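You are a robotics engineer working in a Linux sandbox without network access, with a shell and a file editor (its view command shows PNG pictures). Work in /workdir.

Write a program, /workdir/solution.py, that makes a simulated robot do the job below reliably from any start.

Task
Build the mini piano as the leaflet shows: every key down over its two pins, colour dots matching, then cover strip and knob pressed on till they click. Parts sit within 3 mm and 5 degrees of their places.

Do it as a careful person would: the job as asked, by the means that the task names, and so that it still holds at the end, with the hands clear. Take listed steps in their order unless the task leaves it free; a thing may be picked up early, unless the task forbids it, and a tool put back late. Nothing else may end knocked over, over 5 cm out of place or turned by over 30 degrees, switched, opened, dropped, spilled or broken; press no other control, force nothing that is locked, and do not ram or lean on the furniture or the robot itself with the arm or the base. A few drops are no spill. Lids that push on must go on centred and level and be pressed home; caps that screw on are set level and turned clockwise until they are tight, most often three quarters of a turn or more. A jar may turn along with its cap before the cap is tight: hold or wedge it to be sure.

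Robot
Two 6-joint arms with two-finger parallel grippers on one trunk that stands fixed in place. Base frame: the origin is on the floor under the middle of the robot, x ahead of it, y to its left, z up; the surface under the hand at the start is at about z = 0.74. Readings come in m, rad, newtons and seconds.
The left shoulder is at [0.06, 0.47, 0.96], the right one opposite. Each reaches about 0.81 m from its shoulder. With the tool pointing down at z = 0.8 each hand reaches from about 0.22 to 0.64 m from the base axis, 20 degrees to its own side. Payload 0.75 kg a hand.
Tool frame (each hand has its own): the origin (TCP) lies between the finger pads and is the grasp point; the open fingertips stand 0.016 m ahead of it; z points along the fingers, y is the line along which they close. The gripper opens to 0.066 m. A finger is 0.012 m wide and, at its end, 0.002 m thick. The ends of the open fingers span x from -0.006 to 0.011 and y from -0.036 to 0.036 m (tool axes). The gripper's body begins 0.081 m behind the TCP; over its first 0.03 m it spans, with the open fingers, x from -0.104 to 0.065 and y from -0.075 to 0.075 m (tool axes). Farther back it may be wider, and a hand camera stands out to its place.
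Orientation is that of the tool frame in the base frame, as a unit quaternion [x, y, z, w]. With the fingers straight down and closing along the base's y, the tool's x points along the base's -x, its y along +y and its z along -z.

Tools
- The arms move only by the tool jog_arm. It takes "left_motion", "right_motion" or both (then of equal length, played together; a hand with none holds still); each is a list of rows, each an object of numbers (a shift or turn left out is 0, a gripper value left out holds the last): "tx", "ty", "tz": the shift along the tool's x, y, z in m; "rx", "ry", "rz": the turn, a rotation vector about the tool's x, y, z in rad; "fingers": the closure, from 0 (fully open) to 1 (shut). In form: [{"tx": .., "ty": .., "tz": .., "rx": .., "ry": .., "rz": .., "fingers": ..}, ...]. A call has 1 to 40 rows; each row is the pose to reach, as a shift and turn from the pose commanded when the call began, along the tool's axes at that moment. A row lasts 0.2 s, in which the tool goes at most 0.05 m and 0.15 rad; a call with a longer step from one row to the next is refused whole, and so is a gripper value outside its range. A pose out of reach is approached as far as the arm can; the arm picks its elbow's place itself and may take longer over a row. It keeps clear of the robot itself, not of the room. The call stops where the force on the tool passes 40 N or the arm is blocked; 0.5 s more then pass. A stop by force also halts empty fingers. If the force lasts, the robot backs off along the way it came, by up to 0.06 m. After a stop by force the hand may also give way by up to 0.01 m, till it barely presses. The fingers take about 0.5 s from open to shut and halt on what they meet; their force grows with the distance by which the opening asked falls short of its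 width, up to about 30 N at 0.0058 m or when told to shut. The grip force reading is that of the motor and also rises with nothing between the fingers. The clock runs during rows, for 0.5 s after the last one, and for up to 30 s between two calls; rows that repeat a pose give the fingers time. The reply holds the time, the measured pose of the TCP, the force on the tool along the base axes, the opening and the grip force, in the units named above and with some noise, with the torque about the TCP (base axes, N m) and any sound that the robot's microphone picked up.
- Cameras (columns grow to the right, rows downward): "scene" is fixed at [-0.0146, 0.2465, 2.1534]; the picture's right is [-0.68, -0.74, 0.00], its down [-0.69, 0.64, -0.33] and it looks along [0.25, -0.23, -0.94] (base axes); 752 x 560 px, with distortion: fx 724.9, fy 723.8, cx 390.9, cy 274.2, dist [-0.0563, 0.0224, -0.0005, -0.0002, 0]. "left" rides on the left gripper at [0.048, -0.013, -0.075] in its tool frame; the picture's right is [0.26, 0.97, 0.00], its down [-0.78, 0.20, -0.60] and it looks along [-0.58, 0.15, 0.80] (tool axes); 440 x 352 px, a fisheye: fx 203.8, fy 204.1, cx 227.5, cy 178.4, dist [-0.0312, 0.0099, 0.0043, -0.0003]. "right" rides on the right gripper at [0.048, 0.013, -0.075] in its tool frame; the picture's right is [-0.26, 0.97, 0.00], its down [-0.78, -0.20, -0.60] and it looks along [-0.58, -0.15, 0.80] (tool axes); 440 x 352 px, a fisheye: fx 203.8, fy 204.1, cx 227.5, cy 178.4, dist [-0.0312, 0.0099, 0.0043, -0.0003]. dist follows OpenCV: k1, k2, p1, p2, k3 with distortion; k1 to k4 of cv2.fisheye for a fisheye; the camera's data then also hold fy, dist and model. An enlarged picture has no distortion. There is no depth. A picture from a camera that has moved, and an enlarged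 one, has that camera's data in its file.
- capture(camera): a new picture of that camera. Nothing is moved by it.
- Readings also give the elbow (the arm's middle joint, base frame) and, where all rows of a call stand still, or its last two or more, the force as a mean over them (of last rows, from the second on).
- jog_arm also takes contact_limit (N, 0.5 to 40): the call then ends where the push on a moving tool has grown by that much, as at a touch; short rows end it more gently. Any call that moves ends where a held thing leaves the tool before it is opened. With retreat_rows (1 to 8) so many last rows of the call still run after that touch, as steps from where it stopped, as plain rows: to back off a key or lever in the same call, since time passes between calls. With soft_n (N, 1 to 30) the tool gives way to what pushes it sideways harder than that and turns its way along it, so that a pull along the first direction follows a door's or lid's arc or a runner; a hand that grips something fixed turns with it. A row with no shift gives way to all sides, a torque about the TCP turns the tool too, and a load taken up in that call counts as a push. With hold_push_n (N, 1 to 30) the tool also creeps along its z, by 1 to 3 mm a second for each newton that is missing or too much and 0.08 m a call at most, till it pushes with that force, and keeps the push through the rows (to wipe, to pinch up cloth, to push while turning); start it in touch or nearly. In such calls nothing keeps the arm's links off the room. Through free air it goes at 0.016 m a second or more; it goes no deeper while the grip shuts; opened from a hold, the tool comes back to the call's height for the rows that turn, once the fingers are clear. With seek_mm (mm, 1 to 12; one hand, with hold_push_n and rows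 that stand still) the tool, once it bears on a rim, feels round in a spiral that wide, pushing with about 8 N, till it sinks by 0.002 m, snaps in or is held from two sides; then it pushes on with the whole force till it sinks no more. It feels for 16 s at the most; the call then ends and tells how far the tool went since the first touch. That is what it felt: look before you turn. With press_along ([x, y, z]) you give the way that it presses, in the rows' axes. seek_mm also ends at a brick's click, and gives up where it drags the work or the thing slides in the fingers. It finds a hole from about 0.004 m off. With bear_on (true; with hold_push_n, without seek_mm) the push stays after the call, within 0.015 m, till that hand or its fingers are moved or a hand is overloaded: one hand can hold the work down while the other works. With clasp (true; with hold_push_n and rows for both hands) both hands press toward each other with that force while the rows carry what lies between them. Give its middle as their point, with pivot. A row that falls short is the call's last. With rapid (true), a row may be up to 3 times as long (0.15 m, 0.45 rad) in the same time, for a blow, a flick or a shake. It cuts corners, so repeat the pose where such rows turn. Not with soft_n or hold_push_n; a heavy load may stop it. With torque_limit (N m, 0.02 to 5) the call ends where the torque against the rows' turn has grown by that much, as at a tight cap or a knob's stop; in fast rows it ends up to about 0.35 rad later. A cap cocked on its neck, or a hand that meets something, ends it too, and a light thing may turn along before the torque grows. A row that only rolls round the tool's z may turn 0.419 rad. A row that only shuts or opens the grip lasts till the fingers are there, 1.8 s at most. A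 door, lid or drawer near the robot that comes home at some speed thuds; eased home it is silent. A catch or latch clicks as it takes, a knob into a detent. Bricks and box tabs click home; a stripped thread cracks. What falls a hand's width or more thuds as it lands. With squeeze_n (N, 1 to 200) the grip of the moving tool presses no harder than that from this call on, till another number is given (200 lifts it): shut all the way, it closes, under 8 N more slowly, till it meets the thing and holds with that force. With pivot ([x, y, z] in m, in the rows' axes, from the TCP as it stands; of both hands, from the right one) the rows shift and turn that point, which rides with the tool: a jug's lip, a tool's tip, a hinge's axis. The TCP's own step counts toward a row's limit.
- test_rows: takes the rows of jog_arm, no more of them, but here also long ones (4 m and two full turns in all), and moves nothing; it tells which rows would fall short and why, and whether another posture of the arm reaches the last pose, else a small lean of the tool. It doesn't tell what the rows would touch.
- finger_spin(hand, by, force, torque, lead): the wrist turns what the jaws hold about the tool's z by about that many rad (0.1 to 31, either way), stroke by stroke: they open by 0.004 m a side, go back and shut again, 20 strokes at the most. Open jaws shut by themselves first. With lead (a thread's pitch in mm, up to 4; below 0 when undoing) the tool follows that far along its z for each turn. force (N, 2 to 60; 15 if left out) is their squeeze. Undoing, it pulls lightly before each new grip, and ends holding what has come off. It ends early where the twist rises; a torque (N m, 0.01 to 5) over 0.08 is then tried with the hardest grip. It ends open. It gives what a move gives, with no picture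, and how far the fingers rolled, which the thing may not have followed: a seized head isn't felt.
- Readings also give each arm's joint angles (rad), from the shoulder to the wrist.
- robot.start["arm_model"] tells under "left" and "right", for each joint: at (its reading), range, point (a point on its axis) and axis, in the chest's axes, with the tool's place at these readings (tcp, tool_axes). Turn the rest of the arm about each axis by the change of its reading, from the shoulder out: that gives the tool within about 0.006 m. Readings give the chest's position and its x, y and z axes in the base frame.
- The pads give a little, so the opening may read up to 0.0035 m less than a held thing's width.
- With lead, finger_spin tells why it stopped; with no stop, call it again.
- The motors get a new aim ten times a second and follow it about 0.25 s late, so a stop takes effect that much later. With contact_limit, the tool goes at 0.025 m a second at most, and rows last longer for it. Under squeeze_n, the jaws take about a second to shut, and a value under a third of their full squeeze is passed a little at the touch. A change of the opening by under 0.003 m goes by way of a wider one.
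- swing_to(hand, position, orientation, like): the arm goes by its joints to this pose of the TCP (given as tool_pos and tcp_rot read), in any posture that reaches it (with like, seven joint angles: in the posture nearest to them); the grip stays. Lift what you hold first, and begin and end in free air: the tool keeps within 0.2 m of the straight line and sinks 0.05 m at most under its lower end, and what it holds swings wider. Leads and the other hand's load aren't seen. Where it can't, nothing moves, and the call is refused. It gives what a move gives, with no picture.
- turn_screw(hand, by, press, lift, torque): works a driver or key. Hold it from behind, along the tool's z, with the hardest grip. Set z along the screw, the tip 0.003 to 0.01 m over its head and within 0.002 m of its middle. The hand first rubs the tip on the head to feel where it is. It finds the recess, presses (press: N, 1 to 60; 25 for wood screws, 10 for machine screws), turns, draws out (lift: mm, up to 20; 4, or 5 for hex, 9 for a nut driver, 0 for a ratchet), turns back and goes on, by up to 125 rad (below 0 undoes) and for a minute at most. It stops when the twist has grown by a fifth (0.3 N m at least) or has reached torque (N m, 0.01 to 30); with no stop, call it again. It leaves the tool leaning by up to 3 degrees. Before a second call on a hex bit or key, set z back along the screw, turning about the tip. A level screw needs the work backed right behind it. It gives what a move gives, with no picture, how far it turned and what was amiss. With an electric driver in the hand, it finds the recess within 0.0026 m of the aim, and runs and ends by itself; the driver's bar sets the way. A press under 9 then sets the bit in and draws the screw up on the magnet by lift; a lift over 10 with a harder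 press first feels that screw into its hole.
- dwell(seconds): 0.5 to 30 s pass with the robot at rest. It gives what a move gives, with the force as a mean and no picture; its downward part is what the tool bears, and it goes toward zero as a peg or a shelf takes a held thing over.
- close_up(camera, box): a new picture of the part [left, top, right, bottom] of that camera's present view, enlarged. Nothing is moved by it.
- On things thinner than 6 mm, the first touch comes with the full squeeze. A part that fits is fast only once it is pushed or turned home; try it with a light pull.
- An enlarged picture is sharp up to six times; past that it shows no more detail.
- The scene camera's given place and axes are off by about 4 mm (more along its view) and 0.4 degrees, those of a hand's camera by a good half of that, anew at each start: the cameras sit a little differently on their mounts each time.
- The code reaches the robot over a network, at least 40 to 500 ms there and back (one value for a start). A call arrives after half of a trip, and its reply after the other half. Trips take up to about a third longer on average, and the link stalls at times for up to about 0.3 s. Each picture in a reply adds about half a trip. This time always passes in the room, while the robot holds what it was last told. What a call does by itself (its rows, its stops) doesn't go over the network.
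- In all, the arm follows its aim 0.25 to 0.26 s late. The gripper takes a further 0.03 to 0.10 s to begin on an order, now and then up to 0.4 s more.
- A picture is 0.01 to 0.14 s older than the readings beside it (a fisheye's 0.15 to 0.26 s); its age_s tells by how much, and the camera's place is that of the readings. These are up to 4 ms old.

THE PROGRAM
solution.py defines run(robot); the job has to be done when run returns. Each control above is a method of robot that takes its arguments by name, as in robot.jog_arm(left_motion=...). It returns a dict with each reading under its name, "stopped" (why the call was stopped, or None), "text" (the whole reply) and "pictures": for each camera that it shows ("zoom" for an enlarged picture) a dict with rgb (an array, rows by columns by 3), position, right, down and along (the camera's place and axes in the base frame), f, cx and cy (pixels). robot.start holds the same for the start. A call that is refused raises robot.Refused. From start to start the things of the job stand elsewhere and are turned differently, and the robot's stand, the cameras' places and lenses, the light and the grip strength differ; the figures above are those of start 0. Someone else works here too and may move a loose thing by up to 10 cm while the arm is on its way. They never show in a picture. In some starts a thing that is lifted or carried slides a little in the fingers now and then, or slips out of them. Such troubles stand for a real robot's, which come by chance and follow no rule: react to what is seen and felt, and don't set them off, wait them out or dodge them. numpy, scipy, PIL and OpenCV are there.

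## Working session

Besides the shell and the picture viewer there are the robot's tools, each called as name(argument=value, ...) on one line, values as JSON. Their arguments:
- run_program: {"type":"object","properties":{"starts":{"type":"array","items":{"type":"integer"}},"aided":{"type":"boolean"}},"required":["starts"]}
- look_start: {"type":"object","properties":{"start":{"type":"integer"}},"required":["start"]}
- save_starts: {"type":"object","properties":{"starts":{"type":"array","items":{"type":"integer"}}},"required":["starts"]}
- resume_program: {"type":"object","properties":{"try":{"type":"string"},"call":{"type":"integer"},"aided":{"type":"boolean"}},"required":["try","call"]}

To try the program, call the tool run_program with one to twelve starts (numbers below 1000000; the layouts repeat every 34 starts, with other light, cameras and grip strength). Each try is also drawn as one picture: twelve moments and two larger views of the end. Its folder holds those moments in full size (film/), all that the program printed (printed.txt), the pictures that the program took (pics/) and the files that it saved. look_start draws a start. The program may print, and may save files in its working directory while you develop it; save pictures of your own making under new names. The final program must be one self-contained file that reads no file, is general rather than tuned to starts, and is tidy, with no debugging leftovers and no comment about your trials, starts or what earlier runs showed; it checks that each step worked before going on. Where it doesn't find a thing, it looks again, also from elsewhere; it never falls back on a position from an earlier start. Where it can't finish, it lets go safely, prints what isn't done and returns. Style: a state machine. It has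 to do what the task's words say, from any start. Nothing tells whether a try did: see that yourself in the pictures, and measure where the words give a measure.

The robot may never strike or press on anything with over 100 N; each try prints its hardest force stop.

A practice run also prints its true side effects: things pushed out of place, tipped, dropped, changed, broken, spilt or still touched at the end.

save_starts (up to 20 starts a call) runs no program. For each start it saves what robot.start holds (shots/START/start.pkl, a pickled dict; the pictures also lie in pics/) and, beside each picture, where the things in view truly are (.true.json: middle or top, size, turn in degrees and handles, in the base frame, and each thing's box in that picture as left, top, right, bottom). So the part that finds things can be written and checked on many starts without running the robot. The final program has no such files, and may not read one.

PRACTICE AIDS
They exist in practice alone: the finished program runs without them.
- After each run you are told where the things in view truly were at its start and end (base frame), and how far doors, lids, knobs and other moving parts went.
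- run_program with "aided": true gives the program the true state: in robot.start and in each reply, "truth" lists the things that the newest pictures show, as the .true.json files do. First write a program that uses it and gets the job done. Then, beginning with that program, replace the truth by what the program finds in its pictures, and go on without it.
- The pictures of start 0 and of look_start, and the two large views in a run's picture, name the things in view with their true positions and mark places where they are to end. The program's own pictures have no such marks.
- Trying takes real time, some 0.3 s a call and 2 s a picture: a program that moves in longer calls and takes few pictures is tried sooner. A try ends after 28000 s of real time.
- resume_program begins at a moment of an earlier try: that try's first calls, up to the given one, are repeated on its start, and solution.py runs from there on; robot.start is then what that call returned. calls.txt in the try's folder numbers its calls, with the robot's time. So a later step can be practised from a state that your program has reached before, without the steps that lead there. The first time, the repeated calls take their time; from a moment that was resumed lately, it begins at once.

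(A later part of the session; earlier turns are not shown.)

```bash
cd /workdir; sed -n 1831,2300p solution.py
```

```text
        part, fit = self.part, self.sight(view, where, span)
        on_end = part.top_at(where) - apply(where, part.middle)[2] > 0.03
        if not part.fallen or on_end:
            return fit
        spot = upright(*apply(where, part.middle)[:2], yaw_of(where))
        others = [self.sight(view, T, span) for T in spot @ np.concatenate(part.lies())]
        best = max([fit] + [other for other in others if other.merit > 0.75 * fit.merit], key=Fit.sure_share)
        return best if best.sure_share() > max(0.6, fit.sure_share() + 0.07) else fit

    def follow_part(self):
        """Measures where the part lies under the hand. Of a toppled one, little may show."""
        fit = self.sight(self.arm.look(), self.part_here, 0)
        if fit.share > 0.4:
            self.part_here = self.arm.camera() @ fit.T
        elif fit.share < 0.2 or self.part_here[2, 2] > 0.7:
            raise Trouble('the %s is not under the hand' % self.part.name)

    def follow_load(self, view, play=np.zeros(6)):
        """Measures how the part sits in the fingers: as when it was gripped, unless it has plainly slid."""
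        arm, shape = self.arm, self.part.shape
        if arm.opening < EMPTY_OPENING:
            raise Trouble('the %s is not in the fingers' % self.part.name)
        guess, covers, tip = inverse(arm.mount) @ self.gripped, arm.finger_solids(), inverse(self.gripped)[:3, 3]
        fit = search(view, shape, guess, play, IN_HAND + play / 2, covers, tip)
        slide = swapped(SLIDE, 1, self.gripped[1, :3]) + play
        slid = search(view, shape, guess, slide, IN_HAND + slide / 2.5, covers, tip)
        if slid.share > 0.55 and refutes(view, shape, slid, fit, covers):
            print('The %s has slid in the fingers.' % self.part.name)
            fit, self.gripped = slid, arm.mount @ slid.T
        self.held = arm.mount @ fit.T if fit.share > LEAST_SHARE else self.gripped
        return fit

    def follow_frame(self, view, covers, span=0.0):
        arm = self.arm
        fit = search(view, self.bench.piano(), inverse(arm.camera()) @ self.frame_here,
                     (span, span, span / 3, 0, 0, 4 * span), [0.002 + span / 4] * 3 + [0.01 + span] * 3,
                     arm.finger_solids() + covers)
        if fit.share > 0.45:
            self.frame_here = arm.camera() @ fit.T
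        return fit

    def hole_errors(self, seat, span=0.0):
        """Where the held part's holes stand from their places, along the frame's axes."""
        view = self.arm.look()
        load = self.follow_load(view)
        if load.share <= LEAST_SHARE:
            raise Trouble('the %s is not to be seen in the fingers' % self.part.name)
        covers = self.part.shape.solids_at(load.T)
        if all(self.follow_frame(view, covers, wide).share <= 0.45 for wide in (span, span + 0.012)):
            return None
        return apply(inverse(self.frame_here) @ self.arm.tip() @ self.held - seat, self.part.holes)

    def fitted_pose(self, span):
        """The pose in the frame of the part just fitted: on its seat, unless it plainly stands askew."""
        shape, view = self.part.shape, self.arm.look()
        frame = self.follow_frame(view, shape.solids_at(inverse(self.arm.camera()) @ self.frame_here @ self.seat), span)
        covers = self.arm.finger_solids() + self.bench.piano().solids_at(frame.T)
        fit = search(view, shape, frame.T @ self.seat, np.zeros(6), SEATED, covers)
        askew = search(view, shape, frame.T @ self.seat @ shift(z=0.009), ASKEW, SEATED + ASKEW / 1.5, covers)
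        fit = askew if refutes(view, shape, askew, fit, covers) else fit
        return inverse(frame.T) @ fit.T if min(fit.share, frame.share) > 0.4 else None

    def let_go(self):
        arm = self.arm
        arm.set_fingers(min(FULL_OPENING, arm.opening + 6 * MM))
        self.held, self.failed_to_put = None, 0
        arm.move_joints(arm.raised(arm.q, 0.035), pace=0.008, exact=False, free=False)
        arm.move_joints(arm.raised(arm.q, 0.025), opening=FULL_OPENING)

    # ---- states

    def survey(self):
        """Looks until the frame and all loose parts are found."""
        bench = self.bench
        self.to_inspect = [part for part in bench.unfound() if part.fallen]
        for look in self.looks():
            if bench.frame is not None or look.find_frame():
                if not self.mapped:
                    look.map_surroundings()
                    self.mapped = True
                look.find_parts()
                if not bench.unfound():
                    return self.choose
        bench.false_spots.clear()
        return self.choose

    def inspect(self):
        """Takes a close look at a fallen part: it may lie askew on other things, or have dropped into its seat."""
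        bench, part = self.bench, self.to_inspect.pop()
        middle = apply(part.pose, part.middle)
        arm, T, cost = min(((arm, *viewpoints(bench, arm, middle, 0.17)) for arm in self.arms),
                           key=lambda item: item[2].min())
        if np.isinf(cost.min()):
            return self.choose
        self.calibrate(arm)
        self.go(arm, T[cost.argmin()])
        self.part, self.frame_here, lying = part, bench.frame, part.settled(part.pose)
        view, covers = arm.look(), arm.finger_solids()
        if np.linalg.norm(middle - apply(bench.frame, FRAME_MIDDLE)) < 0.16:
            covers += bench.empty_frame.solids_at(self.follow_frame(view, [], 0.012).T)
        to_camera = inverse(arm.camera()) @ self.frame_here @ inverse(bench.frame)
        ray = unit(self.robot.start['pictures']['scene']['position'] - middle)
        ranges, rise = swapped(FALLEN, 2, part.pose[2, :3]), middle[2] - apply(lying, part.middle)[2]
        askew = best_of(search(view, part.shape, to_camera @ shift(*ray * (height - rise)) @ part.pose, ranges,
                               ranges / 1.5, covers) for height in np.arange(0.006, 0.05, 0.012))
        flat = self.identify(view, lying, 0.016)
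        if askew.share > 0.5 and refutes(view, part.shape, askew, flat, covers):
            part.pose = inverse(to_camera) @ askew.T
            off = apply(inverse(bench.frame) @ part.pose - part.seat, part.holes)
            part.placed = not part.clicks and np.all(np.abs(off) < SEAT_PLAY)
        elif flat.share > 0.55:
            part.pose = part.settled(arm.camera() @ flat.T)
        elif flat.share > LEAST_SHARE and rise < 5 * MM:
            part.pose = lying
        else:
            part.pose = None
            bench.false_spots.append(middle)
            return self.survey
        return self.choose

    def choose(self):
        """Picks the next part, the arm and the grip."""
        bench = self.bench
        if not bench.missing():
            return self.finish
        self.to_inspect = [part for part in self.to_inspect if part.pose is not None]
        if self.to_inspect and bench.frame is not None:
            return self.inspect
        parts = [part for part in bench.due() if part.pose is not None and part.handlings < MOST_HANDLINGS]
        parts.sort(key=lambda part: part is not self.part)
        self.plan = None
        if parts and bench.frame is not None:
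            self.plan = next_plan(bench, self.arms, parts) or cheapest(clearing_plans(bench, self.arms, parts))
        if self.plan is None:
            for part in bench.due():
                part.lose()
            self.vain_surveys += 1
            return self.survey if self.vain_surveys < MOST_SURVEYS else self.finish
        if not self.plan.arm.calibrated:
            self.calibrate(self.plan.arm)
            return self.choose
        self.part = self.plan.part
        self.part.pose = self.plan.source
        self.part.handlings += 1
        print('%s: %s arm, %s' % (self.part.name, self.plan.arm.side, self.plan.way))
        return self.approach

    def approach(self):
        """Hovers over the part and makes sure that it is there."""
        arm, part, bench = self.plan.arm, self.part, self.bench
        self.go(arm, shift(z=HOVER) @ part.pose @ self.plan.grip)
        view = arm.look()
        fit = self.identify(view, part.pose, 0.016)
        if fit.share < 0.55:
            spot = apply(part.pose, part.middle)
            part.lose(by_mishap=False)
            part.distrust(self.plan.grip)
            self.hand_survey(arm, view).find_parts()
            if part.pose is not None:
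                return self.choose
            bench.false_spots.append(spot)
            return self.survey
        seen = arm.camera() @ fit.T
        same_way_up = seen[2, :3] @ part.pose[2, :3] > 0.7
        seen = level(seen, shift(*-part.pose[:2, 3], -TABLE_Z) @ part.pose) if same_way_up else part.settled(seen)
        off = twist_between(part.pose @ shift(*part.middle), seen @ shift(*part.middle))
        if np.linalg.norm(off[:3]) > 0.012 or np.linalg.norm(off[3:]) > 0.1:
            part.pose = seen
            return self.choose
        arm.calibrate(arm.q, fit, part.pose, PART_SLACK)
        self.part_here = arm.camera() @ fit.T
        return self.drag if self.plan.way == 'drag' else self.grasp

    def grasp(self):
        """Comes down on the part, grips it and lifts it."""
        arm, part, plan = self.arm, self.part, self.plan
        T = self.part_here @ plan.grip
        arm.move(shift(z=part.top_at(self.part_here) - T[2, 3] + 0.012) @ T, opening=plan.opening)
        self.follow_part()
        for tries in range(6):
            arm.move(self.part_here @ plan.grip, pace=0.006, free=False, insist=True)
            self.follow_part()
            off = (arm.tip() - self.part_here @ plan.grip)[:3, 3]
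            if np.hypot(*off[:2]) < (2.8 + 0.2 * tries) * MM and abs(off[2]) < (1.3 + 0.2 * tries) * MM:
                break
        if not -3 * MM < off[2] < 3.5 * MM:
            raise Trouble('the fingers do not get down round the %s' % part.name)
        held = inverse(arm.tip()) @ self.part_here
        arm.set_fingers(0, squeeze_n=FIRM_SQUEEZE if part.clicks else SQUEEZE)
        if arm.opening < EMPTY_OPENING:
            raise Trouble('the fingers missed the %s' % part.name)
        self.held, slant = squared_up(held, plan.grip)
        self.gripped = self.held
        outward = BASE_PLATE_X + 0.015 - apply(self.part_here, part.corners)[:, 0].min()
        if outward > 0:
            arm.move(shift(z=6 * MM) @ arm.tip(), pace=0.006, exact=False, free=False)
            arm.move(shift(x=outward) @ arm.tip(), pace=0.008, free=False)
        self.taken = arm.q
        arm.move_joints(arm.raised(arm.q, HOVER), pace=0.012)
        self.bench.bare = self.bench.bare_without(part)
        self.follow_load(arm.look(), np.r_[np.array([1, 1.5, 1]) * MM + 0.006 * slant.sum(), slant])
        self.gripped = self.held
        return self.line_up if plan.way == 'seat' else self.set_down

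    def drag(self):
        """Slides the part along the table under the fingertips."""
        arm, part, plan = self.arm, self.part, self.plan
        start = self.part_here @ plan.grip
        arm.move(shift(z=0.012) @ start)
        self.follow_part()
        start, end = self.part_here @ plan.grip, plan.goal @ inverse(part.pose) @ self.part_here @ plan.grip
        arm.move(shift(z=-5 * MM) @ start, pace=0.004, free=False)
        steps = int(np.linalg.norm(end[:3, 3] - start[:3, 3]) / 0.04) + 1
        for step in range(1, steps + 1):
            arm.move(shift(z=-5 * MM) @ nudge(start, twist_between(start, end) * step / steps), pace=0.005, free=False)
        arm.move_joints(arm.raised(arm.q, HOVER), pace=0.012)
        part.pose = plan.goal
        return self.check_spot

    def can_reach(self, goal):
        T = goal @ inverse(self.held)
        return np.all(self.arm.allows(self.arm.solve(np.array([T, shift(z=HOVER) @ T])), 0.3))

    def set_down(self):
        """Puts the held part on a free spot of the table."""
        arm, part, bench = self.arm, self.part, self.bench
        grips = np.array([(inverse(self.held), arm.opening + 8 * MM, 0)], GRIP)
        goal = self.plan.goal
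        planned = self.plan.way == 'relay' and not self.failed_to_put
        if not planned or np.isinf(grip_costs(arm, part, goal, grips, bench.heights(part))[0][0]):
            plan = cheapest(Relay(bench, self.arms, part).plans(arm, grips, arm.tip()[None], 0))
            if plan is None:
                return self.put_back
            goal = plan.goal
        self.go(arm, shift(z=HOVER) @ goal @ inverse(self.held))
        self.follow_load(arm.look())
        arm.move(shift(z=0.012) @ goal @ inverse(self.held), pace=0.015)
        arm.move(shift(z=-2 * MM) @ goal @ inverse(self.held), pace=0.005, free=False)
        part.pose = part.settled(arm.tip() @ self.held)
        self.let_go()
        return self.check_spot

    def put_back(self):
        """Returns the held part to where it was taken."""
        arm = self.arm
        self.go(arm, arm.tip(arm.raised(self.taken, HOVER)))
        arm.move_joints(self.taken, pace=0.006, free=False)
        self.part.pose = self.part.settled(arm.tip() @ self.held)
        self.let_go()
        return self.check_spot

    def check_spot(self):
        """Notes where a part has come to lie."""
        fit = self.identify(self.arm.look(), self.part.pose, 0.012)
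        if fit.share < 0.55:
            self.part.lose()
            return self.survey
        self.part.pose = self.part.settled(self.arm.camera() @ fit.T)
        return self.choose

    def line_up(self):
        """Brings the held part over its seat, and finds the frame there."""
        arm, part, bench = self.arm, self.part, self.bench
        seats = [turn for turn in part.seat @ part.turns if self.can_reach(bench.frame @ turn)]
        if not seats:
            return self.set_down
        self.seat = min(seats, key=lambda seat: abs(wrap(yaw_of(bench.frame @ seat) - yaw_of(self.plan.goal))))
        self.frame_here = bench.frame
        self.go(arm, shift(z=HOVER) @ bench.frame @ self.seat @ inverse(self.held))
        if self.hole_errors(self.seat, 0.008) is None:
            return self.find_frame_again
        off = twist_between(bench.frame @ shift(*FRAME_MIDDLE), self.frame_here @ shift(*FRAME_MIDDLE))
        if np.hypot(*off[:2]) > 8 * MM or abs(off[5]) > 0.04:
            bench.frame = level(self.frame_here)
        return self.lower

    def find_frame_again(self):
        """Draws the load back and looks for the frame from above."""
        arm = self.arm
        self.troubles += 1
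        arm.move_joints(arm.raised(arm.q, 0.04), exact=False)
        for aside in (0.3, 0.3):
            arm.move_joints(arm.q + (aside * np.sign(arm.shoulder[1, 3]), 0, 0, 0, 0, 0), exact=False)
            if self.scene_survey().find_frame():
                return self.line_up if self.troubles < MOST_TROUBLES else self.set_down
        return self.set_down

    def lower(self):
        """Lowers the part over its pins, lining it up at each stage; where it catches, it goes back a stage.

        A white key's head is aimed a little away from the neighbour that it may land on.
        """
        arm, part, crowded = self.arm, self.part, self.bench.crowded_side(self.part)
        stage, tries, aim, arm.clicked = 0, 0, -0.5 * MM * crowded, False
        for _ in range(MOST_TRIMS):
            gripped, seat = self.gripped, self.seat @ pose(about(2, -aim / part.length))
            fingertips = apply(inverse(self.held), rectangle(-0.005, 0.005, -part.width / 2, part.width / 2, 0))
            lowest = max(part.stages[-1], part.guard + 1 * MM - fingertips[:, 2].min())
            height = max(part.stages[stage], lowest)
            arm.trim(self.frame_here @ shift(z=height) @ seat @ inverse(self.held), apply(self.held, part.holes),
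                     pace=0.005 if stage else 0.012, free=stage == 0, insist=True)
            if arm.clicked and part.clicks:
                return self.press
            errors = self.hole_errors(seat)
            if errors is None:
                raise Trouble('the frame is not to be seen under the %s' % part.name)
            aside, down = np.abs(errors[:, :2]).max(), stage == 0 or errors[:, 2].max() < height + 3 * MM
            lined_up = down and aside < (0.75 + 0.15 * tries) * MM
            on_pins = aside < PIN_PLAY and np.all(errors[:, 2] < part.engaged)
            if stage and (on_pins or lined_up and height < lowest + 2 * MM):
                return self.press if part.clicks else self.release
            if lined_up:
                stage, tries = stage + 1, 0
            elif stage and (aside > PIN_PLAY or tries > 2 * down or self.gripped is not gripped):
                if isinstance(part, WhiteKey) and not down and errors[1, 2] < KEY_HEIGHT + 2 * MM:
                    aim = np.clip(aim - 0.5 * MM * (crowded or np.sign(errors[1, 1])), -1.2 * MM, 1.2 * MM)
                stage, tries = stage - 1, 0
            else:
                tries += 1
        raise Trouble('the %s does not go over its pins' % part.name)

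    def press(self):
        """Presses the part on, a little more each time, till it clicks."""
        arm, part = self.arm, self.part
        T = self.frame_here @ self.seat @ inverse(self.held)
        for depth in (1, 3, 5, 7, 9, 12):
            if not arm.clicked:
                arm.move(shift(z=-depth * MM) @ T, pace=0.004, free=False)
        if not arm.clicked:
            raise Trouble('the %s does not click' % part.name)
        arm.move(T, pace=0.004, free=False)
        return self.release

    def release(self):
        self.let_go()
        return self.check_seat

    def check_seat(self):
        """Sees whether the part is down on its seat; in doubt, also from the side."""
        arm, part = self.arm, self.part
        part.pose = None
        for aside in (0, 0.16, -0.32):
            if aside:
                arm.move_joints(arm.q + (aside * np.sign(arm.shoulder[1, 3]), 0, 0, 0, 0, 0))
            fitted = self.fitted_pose(0.008 if aside else 0.004)
            if fitted is not None and np.all(np.abs(apply(fitted - self.seat, part.holes)) < SEAT_PLAY):
                part.placed, self.vain_surveys = True, 0
                return self.choose
            if fitted is not None:
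                part.pose, self.part_here = self.bench.frame @ fitted, self.frame_here @ fitted
        print('The %s is not down on its seat.' % part.name)
        part.handlings += 1
        if part.pose is None or part.handlings > MOST_HANDLINGS:
            part.lose()
            return self.survey
        return self.grasp

    def recover(self):
        """Rises clear, then puts down what is still held, or takes stock anew."""
        arm = self.arm
        if arm is None or arm not in self.out:
            return self.survey
        if self.plan is not None:
            self.plan.part.distrust(self.plan.grip)
        if self.held is not None:
            rise = np.clip(TABLE_Z + 0.12 - arm.tip()[2, 3], 0.01, 0.06)
            arm.move_joints(arm.raised(arm.q, rise), pace=0.01, free=False)
            if arm.opening > EMPTY_OPENING:
                self.failed_to_put += 1
                return self.put_back if self.failed_to_put > 2 else self.set_down
        self.let_go()
        if self.part is not None:
            self.part.lose()
        return self.survey

    def finish(self):
        """Lets go of anything still held, on the table, and takes the hands clear."""
        if self.held is not None:
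            self.put_back()
        self.park()


def run(robot):
    Builder(robot).run()
```

run_program(starts=[216,218,221,226,228,232,242,244,246,248])

```text
start 216: the program ran to its end; ended at 1154 s after 700 calls; force stops 0; side effects: none; picture: runs/034_start216/film.png
truly, at the start (base frame, m): red-dot piano key middle [0.369, 0.153, 0.748], turned -92.0 degrees; orange-dot piano key middle [0.528, -0.353, 0.748], turned -80.0 degrees; yellow-dot piano key middle [0.539, 0.252, 0.748], turned -90.0 degrees; green-dot piano key middle [0.376, 0.274, 0.748], turned -79.0 degrees; teal-dot piano key middle [0.297, -0.427, 0.748], turned 169.0 degrees; blue-dot piano key middle [0.339, 0.092, 0.748], turned -99.0 degrees; purple-dot piano key middle [0.597, 0.143, 0.748], turned 15.0 degrees; pink-dot piano key middle [0.604, -0.461, 0.748], turned -44.0 degrees; black piano key middle [0.441, 0.2, 0.753], turned -97.0 degrees; black piano key middle [0.7, 0.322, 0.753], turned -34.0 degrees; black piano key middle [0.638, -0.059, 0.753], turned -177.0 degrees; black piano key middle [0.52, -0.269, 0.753], turned -52.0 degrees; black piano key middle [0.391, -0.424, 0.753], turned -125.0 degrees; cover strip middle [0.314, -0.148, 0.749], turned -95.0 degrees; volume knob middle [0.584, -0.119, 0.749], turned 115.0 degrees; piano frame middle [0.463, -0.082, 0.768], turned -90.0 degrees
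truly, at the end (base frame, m): red-dot piano key middle [0.463, -0.015, 0.768], turned -90.0 degrees; orange-dot piano key middle [0.463, -0.039, 0.768], turned -90.0 degrees; yellow-dot piano key middle [0.463, -0.062, 0.768], turned -90.0 degrees; green-dot piano key middle [0.463, -0.086, 0.768], turned -90.0 degrees; teal-dot piano key middle [0.464, -0.109, 0.768], turned -90.0 degrees; blue-dot piano key middle [0.464, -0.133, 0.768], turned -91.0 degrees; purple-dot piano key middle [0.464, -0.156, 0.768], turned -90.0 degrees; pink-dot piano key middle [0.463, -0.18, 0.768], turned -90.0 degrees; black piano key middle [0.485, -0.053, 0.773], turned -90.0 degrees; black piano key middle [0.484, -0.025, 0.773], turned -90.0 degrees; black piano key middle [0.484, -0.094, 0.773], turned -90.0 degrees; black piano key middle [0.484, -0.121, 0.773], turned -90.0 degrees; black piano key middle [0.484, -0.148, 0.773], turned -91.0 degrees; cover strip middle [0.523, -0.098, 0.787], turned -90.0 degrees; volume knob middle [0.43, 0.021, 0.795], turned 154.0 degrees; brown mailer right front ear middle [0.322, 0.56, 0.741], turned to -0.0 degrees (shut 90.0, open 0.0)
truly, parts that move: brown mailer right front ear turns from 90 (shut) to 0 (open) degrees: -0 at the start, -0 to -0 on the way, -0 at the end
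black key: right arm, seat
The black key has slid in the fingers.
black key: right arm, seat
black key: left arm, relay
black key: right arm, seat
The black key has slid in the fingers.
The black key has slid in the fingers.
black key: left arm, relay
black key: right arm, seat
The black key has slid in the fingers.
black key: right arm, relay
black key: right arm, seat
red key: left arm, seat
orange key: right arm, seat
cover strip: right arm, relay
yellow key: left arm, relay
yellow key: right arm, seat
Trouble in grasp: the yellow key is not under the hand
yellow key: right arm, seat
teal key: right arm, seat
pink key: right arm, seat
green key: left arm, relay
green key: right arm, seat
blue key: left arm, relay
blue key: right arm, seat
The blue key has slid in the fingers.
purple key: left arm, relay
purple key: right arm, seat
The purple key has slid in the fingers.
The purple key has slid in the fingers.
cover strip: right arm, seat
knob: right arm, relay
knob: right arm, seat
The piano is built.

start 218: the program ran to its end; ended at 1311 s after 589 calls; force stops 0; side effects: none; picture: runs/034_start218/film.png
truly, at the start (base frame, m): red-dot piano key middle [0.328, 0.109, 0.748], turned -89.0 degrees; orange-dot piano key middle [0.471, -0.444, 0.748], turned -54.0 degrees; yellow-dot piano key middle [0.525, 0.274, 0.748], turned 40.0 degrees; green-dot piano key middle [0.295, 0.207, 0.748], turned -76.0 degrees; teal-dot piano key middle [0.364, -0.471, 0.748], turned 179.0 degrees; blue-dot piano key middle [0.307, 0.036, 0.748], turned 84.0 degrees; purple-dot piano key middle [0.504, 0.117, 0.748], turned -123.0 degrees; pink-dot piano key middle [0.594, -0.317, 0.748], turned -80.0 degrees; black piano key middle [0.336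, 0.15, 0.753], turned -83.0 degrees; black piano key middle [0.55, -0.022, 0.753], turned 138.0 degrees; black piano key middle [0.403, 0.26, 0.753], turned 5.0 degrees; black piano key middle [0.364, -0.329, 0.753], turned 74.0 degrees; black piano key middle [0.274, -0.422, 0.753], turned 99.0 degrees; cover strip middle [0.263, -0.175, 0.749], turned -81.0 degrees; volume knob middle [0.431, -0.54, 0.749], turned 3.0 degrees; piano frame middle [0.413, -0.132, 0.768], turned -90.0 degrees
truly, at the end (base frame, m): red-dot piano key middle [0.414, -0.065, 0.768], turned -90.0 degrees; orange-dot piano key middle [0.414, -0.088, 0.768], turned -90.0 degrees; yellow-dot piano key middle [0.414, -0.112, 0.768], turned -90.0 degrees; green-dot piano key middle [0.414, -0.135, 0.768], turned -90.0 degrees; teal-dot piano key middle [0.414, -0.158, 0.768], turned -90.0 degrees; blue-dot piano key middle [0.414, -0.182, 0.768], turned -90.0 degrees; purple-dot piano key middle [0.414, -0.206, 0.768], turned -90.0 degrees; pink-dot piano key middle [0.414, -0.229, 0.768], turned -90.0 degrees; black piano key middle [0.435, -0.102, 0.773], turned -90.0 degrees; black piano key middle [0.434, -0.143, 0.773], turned -90.0 degrees; black piano key middle [0.434, -0.074, 0.773], turned -90.0 degrees; black piano key middle [0.435, -0.17, 0.773], turned -90.0 degrees; black piano key middle [0.435, -0.197, 0.773], turned -90.0 degrees; cover strip middle [0.473, -0.147, 0.787], turned -90.0 degrees; volume knob middle [0.38, -0.028, 0.795], turned -19.0 degrees; brown mailer right front ear middle [0.272, 0.51, 0.741], turned to -0.0 degrees (shut 90.0, open 0.0)
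truly, parts that move: brown mailer right front ear turns from 90 (shut) to 0 (open) degrees: -0 at the start, -0 to -0 on the way, -0 at the end; brown mailer right outer wall turns from 90 (shut) to 0 (open) degrees: -0 at the start, -0 to -0 on the way, -0 at the end; brown mailer right inner wall turns from 90 (shut) to 0 (open) degrees: 0 at the start, 0 to 0 on the way, 0 at the end
black key: right arm, seat
Trouble in grasp: a pose is out of the right arm's reach
black key: right arm, seat
black key: right arm, seat
black key: right arm, seat
black key: left arm, relay
black key: right arm, seat
black key: left arm, relay
black key: right arm, seat
red key: left arm, seat
orange key: right arm, seat
yellow key: left arm, relay
yellow key: right arm, seat
teal key: right arm, seat
pink key: right arm, seat
pink key: right arm, seat
green key: left arm, relay
green key: right arm, seat
blue key: left arm, relay
blue key: right arm, seat
The blue key has slid in the fingers.
purple key: left arm, relay
purple key: right arm, seat
cover strip: right arm, seat
knob: right arm, seat
The piano is built.

start 221: the program ran to its end; ended at 1571 s after 798 calls; force stops 0; side effects: none; picture: runs/034_start221/film.png
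truly, at the start (base frame, m): red-dot piano key middle [0.342, 0.163, 0.748], turned -83.0 degrees; orange-dot piano key middle [0.609, -0.284, 0.748], turned -82.0 degrees; yellow-dot piano key middle [0.674, 0.232, 0.748], turned 171.0 degrees; green-dot piano key middle [0.345, 0.254, 0.748], turned -103.0 degrees; teal-dot piano key middle [0.369, -0.405, 0.748], turned 81.0 degrees; blue-dot piano key middle [0.437, 0.082, 0.748], turned -95.0 degrees; purple-dot piano key middle [0.517, 0.318, 0.748], turned -25.0 degrees; pink-dot piano key middle [0.356, -0.34, 0.748], turned -90.0 degrees; black piano key middle [0.361, 0.312, 0.753], turned 88.0 degrees; black piano key middle [0.611, 0.078, 0.753], turned -33.0 degrees; black piano key middle [0.533, 0.184, 0.753], turned -32.0 degrees; black piano key middle [0.464, -0.297, 0.753], turned 89.0 degrees; black piano key middle [0.571, -0.353, 0.753], turned 67.0 degrees; cover strip middle [0.317, -0.052, 0.749], turned 91.0 degrees; volume knob middle [0.589, -0.441, 0.749], turned -99.0 degrees; piano frame middle [0.463, -0.082, 0.768], turned -90.0 degrees
truly, at the end (base frame, m): red-dot piano key middle [0.464, -0.014, 0.768], turned -91.0 degrees; orange-dot piano key middle [0.464, -0.038, 0.768], turned -90.0 degrees; yellow-dot piano key middle [0.464, -0.062, 0.768], turned -90.0 degrees; green-dot piano key middle [0.464, -0.085, 0.768], turned -91.0 degrees; teal-dot piano key middle [0.464, -0.108, 0.768], turned -91.0 degrees; blue-dot piano key middle [0.464, -0.132, 0.768], turned -91.0 degrees; purple-dot piano key middle [0.463, -0.155, 0.768], turned -90.0 degrees; pink-dot piano key middle [0.463, -0.179, 0.768], turned -90.0 degrees; black piano key middle [0.485, -0.024,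 0.773], turned -90.0 degrees; black piano key middle [0.484, -0.093, 0.773], turned -91.0 degrees; black piano key middle [0.485, -0.052, 0.773], turned -91.0 degrees; black piano key middle [0.484, -0.12, 0.773], turned -91.0 degrees; black piano key middle [0.484, -0.147, 0.773], turned -91.0 degrees; cover strip middle [0.523, -0.097, 0.787], turned 90.0 degrees; volume knob middle [0.431, 0.022, 0.795], turned -55.0 degrees; brown mailer right front ear middle [0.322, 0.56, 0.741], turned to -0.0 degrees (shut 90.0, open 0.0)
truly, parts that move: brown mailer right front ear turns from 90 (shut) to 0 (open) degrees: -0 at the start, -0 to -0 on the way, -0 at the end
black key: right arm, seat
black key: right arm, seat
The black key has slid in the fingers.
The black key has slid in the fingers.
Trouble in lower: the black key is not to be seen in the fingers
The black key has slid in the fingers.
black key: right arm, seat
The black key has slid in the fingers.
black key: left arm, relay
black key: right arm, seat
black key: left arm, relay
black key: right arm, seat
black key: left arm, relay
black key: right arm, seat
red key: left arm, seat
Trouble in grasp: the red key is not under the hand
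red key: left arm, seat
orange key: right arm, seat
The orange key has slid in the fingers.
The orange key has slid in the fingers.
Trouble in lower: the orange key does not go over its pins
orange key: right arm, seat
yellow key: left arm, relay
yellow key: right arm, seat
teal key: right arm, seat
pink key: right arm, seat
green key: left arm, relay
green key: right arm, seat
blue key: left arm, relay
blue key: right arm, seat
purple key: left arm, relay
purple key: right arm, seat
cover strip: right arm, seat
knob: right arm, seat
The piano is built.

start 226: the program ran to its end; ended at 1059 s after 581 calls; force stops 0; side effects: none; picture: runs/034_start226/film.png
truly, at the start (base frame, m): red-dot piano key middle [0.273, 0.261, 0.748], turned 67.0 degrees; orange-dot piano key middle [0.447, -0.305, 0.748], turned -104.0 degrees; yellow-dot piano key middle [0.52, 0.291, 0.748], turned 8.0 degrees; green-dot piano key middle [0.239, 0.154, 0.748], turned -102.0 degrees; teal-dot piano key middle [0.287, -0.376, 0.748], turned -92.0 degrees; blue-dot piano key middle [0.266, 0.076, 0.748], turned -91.0 degrees; purple-dot piano key middle [0.406, 0.171, 0.748], turned -96.0 degrees; pink-dot piano key middle [0.246, -0.29, 0.748], turned -59.0 degrees; black piano key middle [0.508, 0.013, 0.753], turned -126.0 degrees; black piano key middle [0.444, 0.113, 0.753], turned -87.0 degrees; black piano key middle [0.415, 0.276, 0.753], turned -26.0 degrees; black piano key middle [0.49, -0.393, 0.753], turned -79.0 degrees; black piano key middle [0.48, -0.241, 0.753], turned -84.0 degrees; cover strip middle [0.217, -0.082, 0.749], turned -82.0 degrees; volume knob middle [0.535, -0.139, 0.749], turned 171.0 degrees; piano frame middle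 [0.363, -0.082, 0.768], turned -90.0 degrees
truly, at the end (base frame, m): red-dot piano key middle [0.362, -0.015, 0.768], turned -90.0 degrees; orange-dot piano key middle [0.362, -0.039, 0.768], turned -90.0 degrees; yellow-dot piano key middle [0.362, -0.062, 0.768], turned -91.0 degrees; green-dot piano key middle [0.362, -0.086, 0.768], turned -90.0 degrees; teal-dot piano key middle [0.362, -0.109, 0.768], turned -90.0 degrees; blue-dot piano key middle [0.362, -0.133, 0.768], turned -91.0 degrees; purple-dot piano key middle [0.362, -0.156, 0.768], turned -90.0 degrees; pink-dot piano key middle [0.361, -0.18, 0.768], turned -90.0 degrees; black piano key middle [0.382, -0.094, 0.773], turned -90.0 degrees; black piano key middle [0.383, -0.053, 0.773], turned -90.0 degrees; black piano key middle [0.383, -0.025, 0.773], turned -90.0 degrees; black piano key middle [0.382, -0.148, 0.773], turned -90.0 degrees; black piano key middle [0.383, -0.121, 0.773], turned -90.0 degrees; cover strip middle [0.421, -0.098, 0.787], turned 90.0 degrees; volume knob middle [0.329, 0.022, 0.795], turned 171.0 degrees; brown mailer right inner wall middle [0.315, 0.463, 0.741], turned to 0.0 degrees (shut 90.0, open 0.0)
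truly, parts that move: brown mailer right inner wall turns from 90 (shut) to 0 (open) degrees: 0 at the start, 0 to 0 on the way, 0 at the end; brown mailer right wall top turns from 90 (shut) to 0 (open) degrees: 0 at the start, 0 to 0 on the way, 0 at the end
black key: left arm, seat
black key: left arm, seat
black key: right arm, seat
black key: right arm, seat
black key: left arm, relay
black key: right arm, seat
red key: left arm, seat
Trouble in grasp: the red key is not under the hand
orange key: right arm, seat
yellow key: left arm, seat
red key: left arm, relay
red key: left arm, seat
teal key: right arm, seat
The teal key has slid in the fingers.
blue key: right arm, seat
green key: left arm, relay
green key: right arm, seat
purple key: left arm, relay
purple key: right arm, seat
pink key: right arm, relay
pink key: right arm, seat
cover strip: left arm, drag
cover strip: left arm, relay
cover strip: right arm, seat
knob: right arm, seat
The piano is built.

start 228: the program ran to its end; ended at 873 s after 349 calls; force stops 0; side effects: none; picture: runs/034_start228/film.png
truly, at the start (base frame, m): red-dot piano key middle [0.294, 0.101, 0.748], turned -93.0 degrees; orange-dot piano key middle [0.444, -0.344, 0.748], turned -109.0 degrees; yellow-dot piano key middle [0.446, 0.207, 0.748], turned -87.0 degrees; green-dot piano key middle [0.26, 0.252, 0.748], turned -93.0 degrees; teal-dot piano key middle [0.222, -0.5, 0.748], turned 32.0 degrees; blue-dot piano key middle [0.344, 0.031, 0.748], turned -88.0 degrees; purple-dot piano key middle [0.498, 0.077, 0.748], turned -115.0 degrees; pink-dot piano key middle [0.253, -0.343, 0.748], turned -82.0 degrees; black piano key middle [0.319, 0.168, 0.753], turned -52.0 degrees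; black piano key middle [0.474, 0.272, 0.753], turned 54.0 degrees; black piano key middle [0.479, 0.149, 0.753], turned -86.0 degrees; black piano key middle [0.328, -0.546, 0.753], turned -131.0 degrees; black piano key middle [0.509, -0.148, 0.753], turned -75.0 degrees; cover strip middle [0.201, -0.147, 0.749], turned -89.0 degrees; volume knob middle [0.444, -0.438, 0.749], turned 165.0 degrees; piano frame middle [0.363, -0.132, 0.768], turned -90.0 degrees
truly, at the end (base frame, m): red-dot piano key middle [0.294, 0.101, 0.748], turned -93.0 degrees; orange-dot piano key middle [0.444, -0.344, 0.748], turned -109.0 degrees; yellow-dot piano key middle [0.446, 0.207, 0.748], turned -87.0 degrees; green-dot piano key middle [0.26, 0.252, 0.748], turned -93.0 degrees; teal-dot piano key middle [0.222, -0.5, 0.748], turned 32.0 degrees; blue-dot piano key middle [0.347, 0.025, 0.748], turned -86.0 degrees; purple-dot piano key middle [0.498, 0.077, 0.748], turned -115.0 degrees; pink-dot piano key middle [0.253, -0.343, 0.748], turned -82.0 degrees; black piano key middle [0.26, 0.047, 0.753], turned 90.0 degrees; black piano key middle [0.384, -0.074, 0.773], turned -90.0 degrees; black piano key middle [0.384, -0.143, 0.773], turned -91.0 degrees; black piano key middle [0.384, -0.197, 0.773], turned -90.0 degrees; black piano key middle [0.384, -0.17, 0.773], turned -90.0 degrees; cover strip middle [0.201, -0.147, 0.749], turned -89.0 degrees; volume knob middle [0.444, -0.438, 0.749], turned 165.0 degrees; brown mailer right wall top middle [0.315, 0.453, 0.741], turned to 0.0 degrees (shut 90.0, open 0.0)
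truly, parts that move: brown mailer right outer wall turns from 90 (shut) to 0 (open) degrees: -0 at the start, -0 to -0 on the way, -0 at the end; brown mailer right wall top turns from 90 (shut) to 0 (open) degrees: 0 at the start, 0 to 0 on the way, 0 at the end; brown mailer right inner wall turns from 90 (shut) to 0 (open) degrees: 0 at the start, 0 to 0 on the way, 0 at the end
black key: right arm, seat
black key: right arm, seat
black key: left arm, relay
black key: left arm, relay
black key: right arm, seat
black key: right arm, seat
black key: left arm, relay
black key: left arm, relay
black key: right arm, seat
black key: left arm, relay
black key: right arm, seat
black key: left arm, relay
black key: right arm, seat
black key: left arm, relay
black key: right arm, seat
black key: left arm, relay
black key: right arm, seat
black key: left arm, relay
black key: left arm, relay
black key: left arm, relay
black key: right arm, seat
black key: right arm, seat
Not fitted: black key, red key, orange key, yellow key, green key, teal key, blue key, purple key, pink key, cover strip, knob.

start 232: the program ran to its end; ended at 1100 s after 567 calls; force stops 0; side effects: none; picture: runs/034_start232/film.png
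truly, at the start (base frame, m): red-dot piano key middle [0.518, 0.296, 0.748], turned 86.0 degrees; orange-dot piano key middle [0.59, -0.404, 0.748], turned -104.0 degrees; yellow-dot piano key middle [0.564, 0.218, 0.748], turned -65.0 degrees; green-dot piano key middle [0.291, 0.215, 0.748], turned -79.0 degrees; teal-dot piano key middle [0.415, -0.528, 0.748], turned 120.0 degrees; blue-dot piano key middle [0.294, 0.05, 0.748], turned 99.0 degrees; purple-dot piano key middle [0.521, 0.088, 0.748], turned -87.0 degrees; pink-dot piano key middle [0.422, -0.354, 0.748], turned -140.0 degrees; black piano key middle [0.379, 0.151, 0.753], turned -68.0 degrees; black piano key middle [0.433, 0.03, 0.753], turned -102.0 degrees; black piano key middle [0.546, 0.134, 0.753], turned -87.0 degrees; black piano key middle [0.561, -0.198, 0.753], turned -38.0 degrees; black piano key middle [0.545, -0.309, 0.753], turned -102.0 degrees; cover strip middle [0.27, -0.121, 0.749], turned -80.0 degrees; volume knob middle [0.257, -0.271, 0.749], turned 73.0 degrees; piano frame middle [0.413, -0.132, 0.768], turned -90.0 degrees
truly, at the end (base frame, m): red-dot piano key middle [0.413, -0.065, 0.768], turned -90.0 degrees; orange-dot piano key middle [0.413, -0.088, 0.768], turned -90.0 degrees; yellow-dot piano key middle [0.413, -0.112, 0.768], turned -90.0 degrees; green-dot piano key middle [0.413, -0.135, 0.768], turned -90.0 degrees; teal-dot piano key middle [0.413, -0.159, 0.768], turned -90.0 degrees; blue-dot piano key middle [0.414, -0.182, 0.768], turned -90.0 degrees; purple-dot piano key middle [0.414, -0.206, 0.768], turned -90.0 degrees; pink-dot piano key middle [0.414, -0.229, 0.768], turned -90.0 degrees; black piano key middle [0.434, -0.074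, 0.773], turned -90.0 degrees; black piano key middle [0.435, -0.143, 0.773], turned -90.0 degrees; black piano key middle [0.435, -0.102, 0.773], turned -90.0 degrees; black piano key middle [0.434, -0.171, 0.773], turned -89.0 degrees; black piano key middle [0.435, -0.197, 0.773], turned -90.0 degrees; cover strip middle [0.473, -0.147, 0.787], turned -90.0 degrees; volume knob middle [0.38, -0.028, 0.795], turned -151.0 degrees; brown mailer right front ear middle [0.272, 0.51, 0.741], turned to -0.0 degrees (shut 90.0, open 0.0)
truly, parts that move: brown mailer right front ear turns from 90 (shut) to 0 (open) degrees: -0 at the start, -0 to -0 on the way, -0 at the end
black key: right arm, seat
black key: right arm, seat
black key: right arm, seat
black key: left arm, relay
black key: right arm, seat
black key: left arm, relay
black key: right arm, seat
red key: left arm, seat
orange key: right arm, seat
Trouble in grasp: the orange key is not under the hand
orange key: right arm, seat
yellow key: left arm, relay
yellow key: right arm, seat
The yellow key has slid in the fingers.
teal key: right arm, seat
blue key: right arm, seat
pink key: right arm, seat
green key: left arm, relay
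green key: right arm, seat
purple key: left arm, relay
purple key: right arm, seat
cover strip: right arm, seat
knob: right arm, seat
The piano is built.

start 242: the program ran to its end; ended at 1217 s after 780 calls; force stops 0; side effects: none; picture: runs/034_start242/film.png
truly, at the start (base frame, m): red-dot piano key middle [0.378, 0.11, 0.748], turned -91.0 degrees; orange-dot piano key middle [0.525, -0.488, 0.748], turned -89.0 degrees; yellow-dot piano key middle [0.601, 0.184, 0.748], turned 97.0 degrees; green-dot piano key middle [0.367, 0.181, 0.748], turned -75.0 degrees; teal-dot piano key middle [0.559, -0.331, 0.748], turned -99.0 degrees; blue-dot piano key middle [0.43, 0.041, 0.748], turned -100.0 degrees; purple-dot piano key middle [0.604, 0.115, 0.748], turned -109.0 degrees; pink-dot piano key middle [0.31, -0.352, 0.748], turned 170.0 degrees; black piano key middle [0.386, 0.265, 0.753], turned -87.0 degrees; black piano key middle [0.622, -0.103, 0.753], turned -172.0 degrees; black piano key middle [0.6, 0.289, 0.753], turned -81.0 degrees; black piano key middle [0.378, -0.544, 0.753], turned -104.0 degrees; black piano key middle [0.42, -0.336, 0.753], turned -8.0 degrees; cover strip middle [0.318, -0.122, 0.749], turned -95.0 degrees; volume knob middle [0.663, -0.242, 0.749], turned -80.0 degrees; piano frame middle [0.463, -0.132, 0.768], turned -90.0 degrees
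truly, at the end (base frame, m): red-dot piano key middle [0.463, -0.064, 0.768], turned -91.0 degrees; orange-dot piano key middle [0.463, -0.088, 0.768], turned -90.0 degrees; yellow-dot piano key middle [0.463, -0.111, 0.768], turned -90.0 degrees; green-dot piano key middle [0.462, -0.135, 0.768], turned -90.0 degrees; teal-dot piano key middle [0.462, -0.158, 0.768], turned -90.0 degrees; blue-dot piano key middle [0.462, -0.182, 0.768], turned -91.0 degrees; purple-dot piano key middle [0.462, -0.205, 0.768], turned -91.0 degrees; pink-dot piano key middle [0.462, -0.229, 0.768], turned -90.0 degrees; black piano key middle [0.483, -0.102, 0.773], turned -91.0 degrees; black piano key middle [0.483, -0.143, 0.773], turned -91.0 degrees; black piano key middle [0.484, -0.074, 0.773], turned -91.0 degrees; black piano key middle [0.482, -0.17, 0.773], turned -91.0 degrees; black piano key middle [0.482, -0.197, 0.773], turned -90.0 degrees; cover strip middle [0.522, -0.147, 0.787], turned 90.0 degrees; volume knob middle [0.43, -0.027, 0.795], turned -104.0 degrees; brown mailer right front ear middle [0.322, 0.51, 0.741], turned to -0.0 degrees (shut 90.0, open 0.0)
truly, parts that move: brown mailer right front ear turns from 90 (shut) to 0 (open) degrees: -0 at the start, -0 to -0 on the way, -0 at the end
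black key: right arm, seat
black key: right arm, seat
black key: left arm, relay
black key: right arm, seat
The black key has slid in the fingers.
black key: left arm, relay
black key: right arm, seat
black key: right arm, relay
black key: right arm, seat
orange key: right arm, seat
red key: left arm, relay
red key: right arm, seat
yellow key: left arm, relay
yellow key: right arm, seat
The yellow key has slid in the fingers.
The yellow key has slid in the fingers.
The yellow key has slid in the fingers.
teal key: right arm, seat
blue key: right arm, seat
pink key: right arm, seat
green key: left arm, relay
green key: right arm, seat
The green key has slid in the fingers.
The green key has slid in the fingers.
The green key has slid in the fingers.
The green key has slid in the fingers.
The green key has slid in the fingers.
The green key has slid in the fingers.
Trouble in lower: the green key does not go over its pins
green key: right arm, seat
The green key has slid in the fingers.
purple key: left arm, relay
purple key: right arm, seat
The purple key has slid in the fingers.
cover strip: right arm, seat
knob: right arm, seat
The piano is built.

start 244: the program ran to its end; ended at 1018 s after 570 calls; force stops 0; side effects: none; picture: runs/034_start244/film.png
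truly, at the start (base frame, m): red-dot piano key middle [0.368, 0.049, 0.748], turned -97.0 degrees; orange-dot piano key middle [0.465, -0.529, 0.748], turned 179.0 degrees; yellow-dot piano key middle [0.641, 0.116, 0.748], turned -19.0 degrees; green-dot piano key middle [0.339, 0.165, 0.748], turned -106.0 degrees; teal-dot piano key middle [0.34, -0.444, 0.748], turned -93.0 degrees; blue-dot piano key middle [0.361, -0.018, 0.748], turned -85.0 degrees; purple-dot piano key middle [0.552, 0.008, 0.748], turned -94.0 degrees; pink-dot piano key middle [0.475, -0.369, 0.748], turned -65.0 degrees; black piano key middle [0.519, 0.136, 0.753], turned -117.0 degrees; black piano key middle [0.595, -0.132, 0.753], turned 24.0 degrees; black piano key middle [0.492, 0.232, 0.753], turned 26.0 degrees; black piano key middle [0.342, -0.546, 0.753], turned -143.0 degrees; black piano key middle [0.571, -0.355, 0.753], turned 180.0 degrees; cover strip middle [0.33, -0.248, 0.749], turned -94.0 degrees; volume knob middle [0.52, -0.446, 0.749], turned 28.0 degrees; piano frame middle [0.463, -0.182, 0.768], turned -90.0 degrees
truly, at the end (base frame, m): red-dot piano key middle [0.464, -0.115, 0.768], turned -90.0 degrees; orange-dot piano key middle [0.464, -0.138, 0.768], turned -90.0 degrees; yellow-dot piano key middle [0.464, -0.162, 0.768], turned -90.0 degrees; green-dot piano key middle [0.464, -0.185, 0.768], turned -90.0 degrees; teal-dot piano key middle [0.464, -0.209, 0.768], turned -90.0 degrees; blue-dot piano key middle [0.464, -0.232, 0.768], turned -90.0 degrees; purple-dot piano key middle [0.465, -0.255, 0.768], turned -90.0 degrees; pink-dot piano key middle [0.464, -0.279, 0.768], turned -89.0 degrees; black piano key middle [0.484, -0.152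, 0.773], turned -90.0 degrees; black piano key middle [0.485, -0.193, 0.773], turned -90.0 degrees; black piano key middle [0.485, -0.124, 0.773], turned -90.0 degrees; black piano key middle [0.485, -0.247, 0.773], turned -90.0 degrees; black piano key middle [0.485, -0.221, 0.773], turned -90.0 degrees; cover strip middle [0.523, -0.197, 0.787], turned -90.0 degrees; volume knob middle [0.43, -0.078, 0.795], turned -16.0 degrees; brown mailer right front ear middle [0.322, 0.46, 0.741], turned to -0.0 degrees (shut 90.0, open 0.0)
truly, parts that move: brown mailer right front ear turns from 90 (shut) to 0 (open) degrees: -0 at the start, -0 to -0 on the way, -0 at the end
black key: right arm, seat
black key: right arm, seat
black key: left arm, relay
black key: right arm, seat
black key: left arm, relay
black key: right arm, seat
black key: right arm, relay
black key: right arm, seat
red key: right arm, seat
orange key: right arm, seat
yellow key: left arm, relay
yellow key: right arm, seat
teal key: right arm, seat
blue key: right arm, seat
pink key: right arm, seat
green key: left arm, relay
green key: right arm, seat
purple key: left arm, relay
purple key: right arm, seat
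cover strip: right arm, seat
knob: right arm, seat
The piano is built.

start 246: the program ran to its end; ended at 1097 s after 669 calls; force stops 0; side effects: none; picture: runs/034_start246/film.png
truly, at the start (base frame, m): red-dot piano key middle [0.347, 0.065, 0.748], turned -90.0 degrees; orange-dot piano key middle [0.578, -0.393, 0.748], turned 62.0 degrees; yellow-dot piano key middle [0.466, 0.209, 0.748], turned -176.0 degrees; green-dot piano key middle [0.352, 0.169, 0.748], turned -75.0 degrees; teal-dot piano key middle [0.424, -0.458, 0.748], turned -60.0 degrees; blue-dot piano key middle [0.411, -0.003, 0.748], turned -90.0 degrees; purple-dot piano key middle [0.556, 0.069, 0.748], turned -89.0 degrees; pink-dot piano key middle [0.374, -0.344, 0.748], turned -88.0 degrees; black piano key middle [0.382, 0.104, 0.753], turned -91.0 degrees; black piano key middle [0.582, -0.017, 0.753], turned -101.0 degrees; black piano key middle [0.566, 0.179, 0.753], turned -53.0 degrees; black piano key middle [0.622, -0.533, 0.753], turned -163.0 degrees; black piano key middle [0.612, -0.131, 0.753], turned 27.0 degrees; cover strip middle [0.308, -0.146, 0.749], turned 97.0 degrees; volume knob middle [0.348, -0.553, 0.749], turned 140.0 degrees; memory stick box middle [0.335, 0.265, 0.748], turned -8.0 degrees
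truly, at the end (base frame, m): red-dot piano key middle [0.463, -0.115, 0.768], turned -90.0 degrees; orange-dot piano key middle [0.463, -0.139, 0.768], turned -90.0 degrees; yellow-dot piano key middle [0.462, -0.162, 0.768], turned -90.0 degrees; green-dot piano key middle [0.462, -0.186, 0.768], turned -90.0 degrees; teal-dot piano key middle [0.463, -0.209, 0.768], turned -90.0 degrees; blue-dot piano key middle [0.463, -0.232, 0.768], turned -90.0 degrees; purple-dot piano key middle [0.462, -0.256, 0.768], turned -90.0 degrees; pink-dot piano key middle [0.463, -0.28, 0.768], turned -90.0 degrees; black piano key middle [0.483, -0.153, 0.773], turned -90.0 degrees; black piano key middle [0.483, -0.194, 0.773], turned -90.0 degrees; black piano key middle [0.483, -0.125, 0.773], turned -90.0 degrees; black piano key middle [0.484, -0.248, 0.773], turned -90.0 degrees; black piano key middle [0.483, -0.221, 0.773], turned -90.0 degrees; cover strip middle [0.522, -0.197, 0.787], turned 90.0 degrees; volume knob middle [0.429, -0.079, 0.795], turned 116.0 degrees; brown mailer right front ear middle [0.322, 0.46, 0.741], turned to -0.0 degrees (shut 90.0, open 0.0)
truly, parts that move: brown mailer right front ear turns from 90 (shut) to 0 (open) degrees: -0 at the start, -0 to -0 on the way, -0 at the end
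black key: right arm, seat
black key: left arm, relay
black key: right arm, seat
black key: left arm, relay
black key: left arm, relay
black key: right arm, seat
The black key has slid in the fingers.
black key: left arm, relay
black key: left arm, relay
black key: right arm, seat
black key: right arm, relay
The black key has slid in the fingers.
black key: right arm, seat
red key: right arm, seat
orange key: right arm, seat
yellow key: left arm, relay
yellow key: right arm, seat
Trouble in grasp: the right arm was stopped: stopped in row 9 (right hand): the held thing left the tool; the commanded pose is now the measured one
yellow key: right arm, seat
teal key: right arm, seat
The teal key has slid in the fingers.
blue key: right arm, seat
pink key: right arm, seat
green key: left arm, relay
green key: right arm, seat
purple key: left arm, relay
purple key: right arm, seat
cover strip: right arm, seat
knob: right arm, seat
The piano is built.

start 248: the program ran to its end; ended at 1100 s after 537 calls; force stops 0; side effects: none; picture: runs/034_start248/film.png
truly, at the start (base frame, m): red-dot piano key middle [0.298, 0.159, 0.748], turned -93.0 degrees; orange-dot piano key middle [0.434, -0.386, 0.748], turned 19.0 degrees; yellow-dot piano key middle [0.664, 0.302, 0.748], turned -125.0 degrees; green-dot piano key middle [0.372, 0.279, 0.748], turned -105.0 degrees; teal-dot piano key middle [0.256, -0.182, 0.748], turned 23.0 degrees; blue-dot piano key middle [0.309, 0.094, 0.748], turned -94.0 degrees; purple-dot piano key middle [0.482, 0.143, 0.748], turned -90.0 degrees; pink-dot piano key middle [0.302, -0.381, 0.748], turned -57.0 degrees; black piano key middle [0.308, 0.21, 0.753], turned -98.0 degrees; black piano key middle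 [0.45, 0.107, 0.753], turned -88.0 degrees; black piano key middle [0.508, 0.261, 0.753], turned 49.0 degrees; black piano key middle [0.373, -0.261, 0.753], turned 101.0 degrees; black piano key middle [0.624, -0.391, 0.753], turned -72.0 degrees; cover strip middle [0.564, -0.16, 0.749], turned 88.0 degrees; volume knob middle [0.552, -0.33, 0.749], turned -15.0 degrees; piano frame middle [0.413, -0.082, 0.768], turned -90.0 degrees
truly, at the end (base frame, m): red-dot piano key middle [0.413, -0.015, 0.768], turned -90.0 degrees; orange-dot piano key middle [0.413, -0.039, 0.768], turned -90.0 degrees; yellow-dot piano key middle [0.413, -0.061, 0.768], turned -90.0 degrees; green-dot piano key middle [0.413, -0.086, 0.768], turned -90.0 degrees; teal-dot piano key middle [0.414, -0.108, 0.768], turned -90.0 degrees; blue-dot piano key middle [0.413, -0.132, 0.768], turned -90.0 degrees; purple-dot piano key middle [0.414, -0.155, 0.768], turned -90.0 degrees; pink-dot piano key middle [0.413, -0.179, 0.768], turned -90.0 degrees; black piano key middle [0.433, -0.052, 0.773], turned -90.0 degrees; black piano key middle [0.434, -0.093, 0.773], turned -90.0 degrees; black piano key middle [0.433, -0.024, 0.773], turned -90.0 degrees; black piano key middle [0.434, -0.121, 0.773], turned -90.0 degrees; black piano key middle [0.434, -0.147, 0.773], turned -90.0 degrees; cover strip middle [0.473, -0.097, 0.787], turned 90.0 degrees; volume knob middle [0.379, 0.022, 0.795], turned -173.0 degrees; brown mailer right wall top middle [0.365, 0.503, 0.741], turned to 0.0 degrees (shut 90.0, open 0.0)
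truly, parts that move: brown mailer right inner wall turns from 90 (shut) to 0 (open) degrees: 0 at the start, 0 to 0 on the way, 0 at the end; brown mailer right wall top turns from 90 (shut) to 0 (open) degrees: 0 at the start, 0 to 0 on the way, 0 at the end
black key: left arm, seat
black key: left arm, seat
The black key has slid in the fingers.
black key: right arm, seat
black key: right arm, seat
black key: left arm, relay
black key: right arm, seat
red key: left arm, seat
orange key: right arm, seat
yellow key: left arm, seat
teal key: right arm, seat
blue key: right arm, seat
Trouble in grasp: the fingers do not get down round the blue key
blue key: right arm, seat
pink key: right arm, seat
green key: left arm, relay
green key: right arm, seat
purple key: left arm, relay
purple key: right arm, seat
cover strip: right arm, seat
knob: right arm, seat
The piano is built.
```

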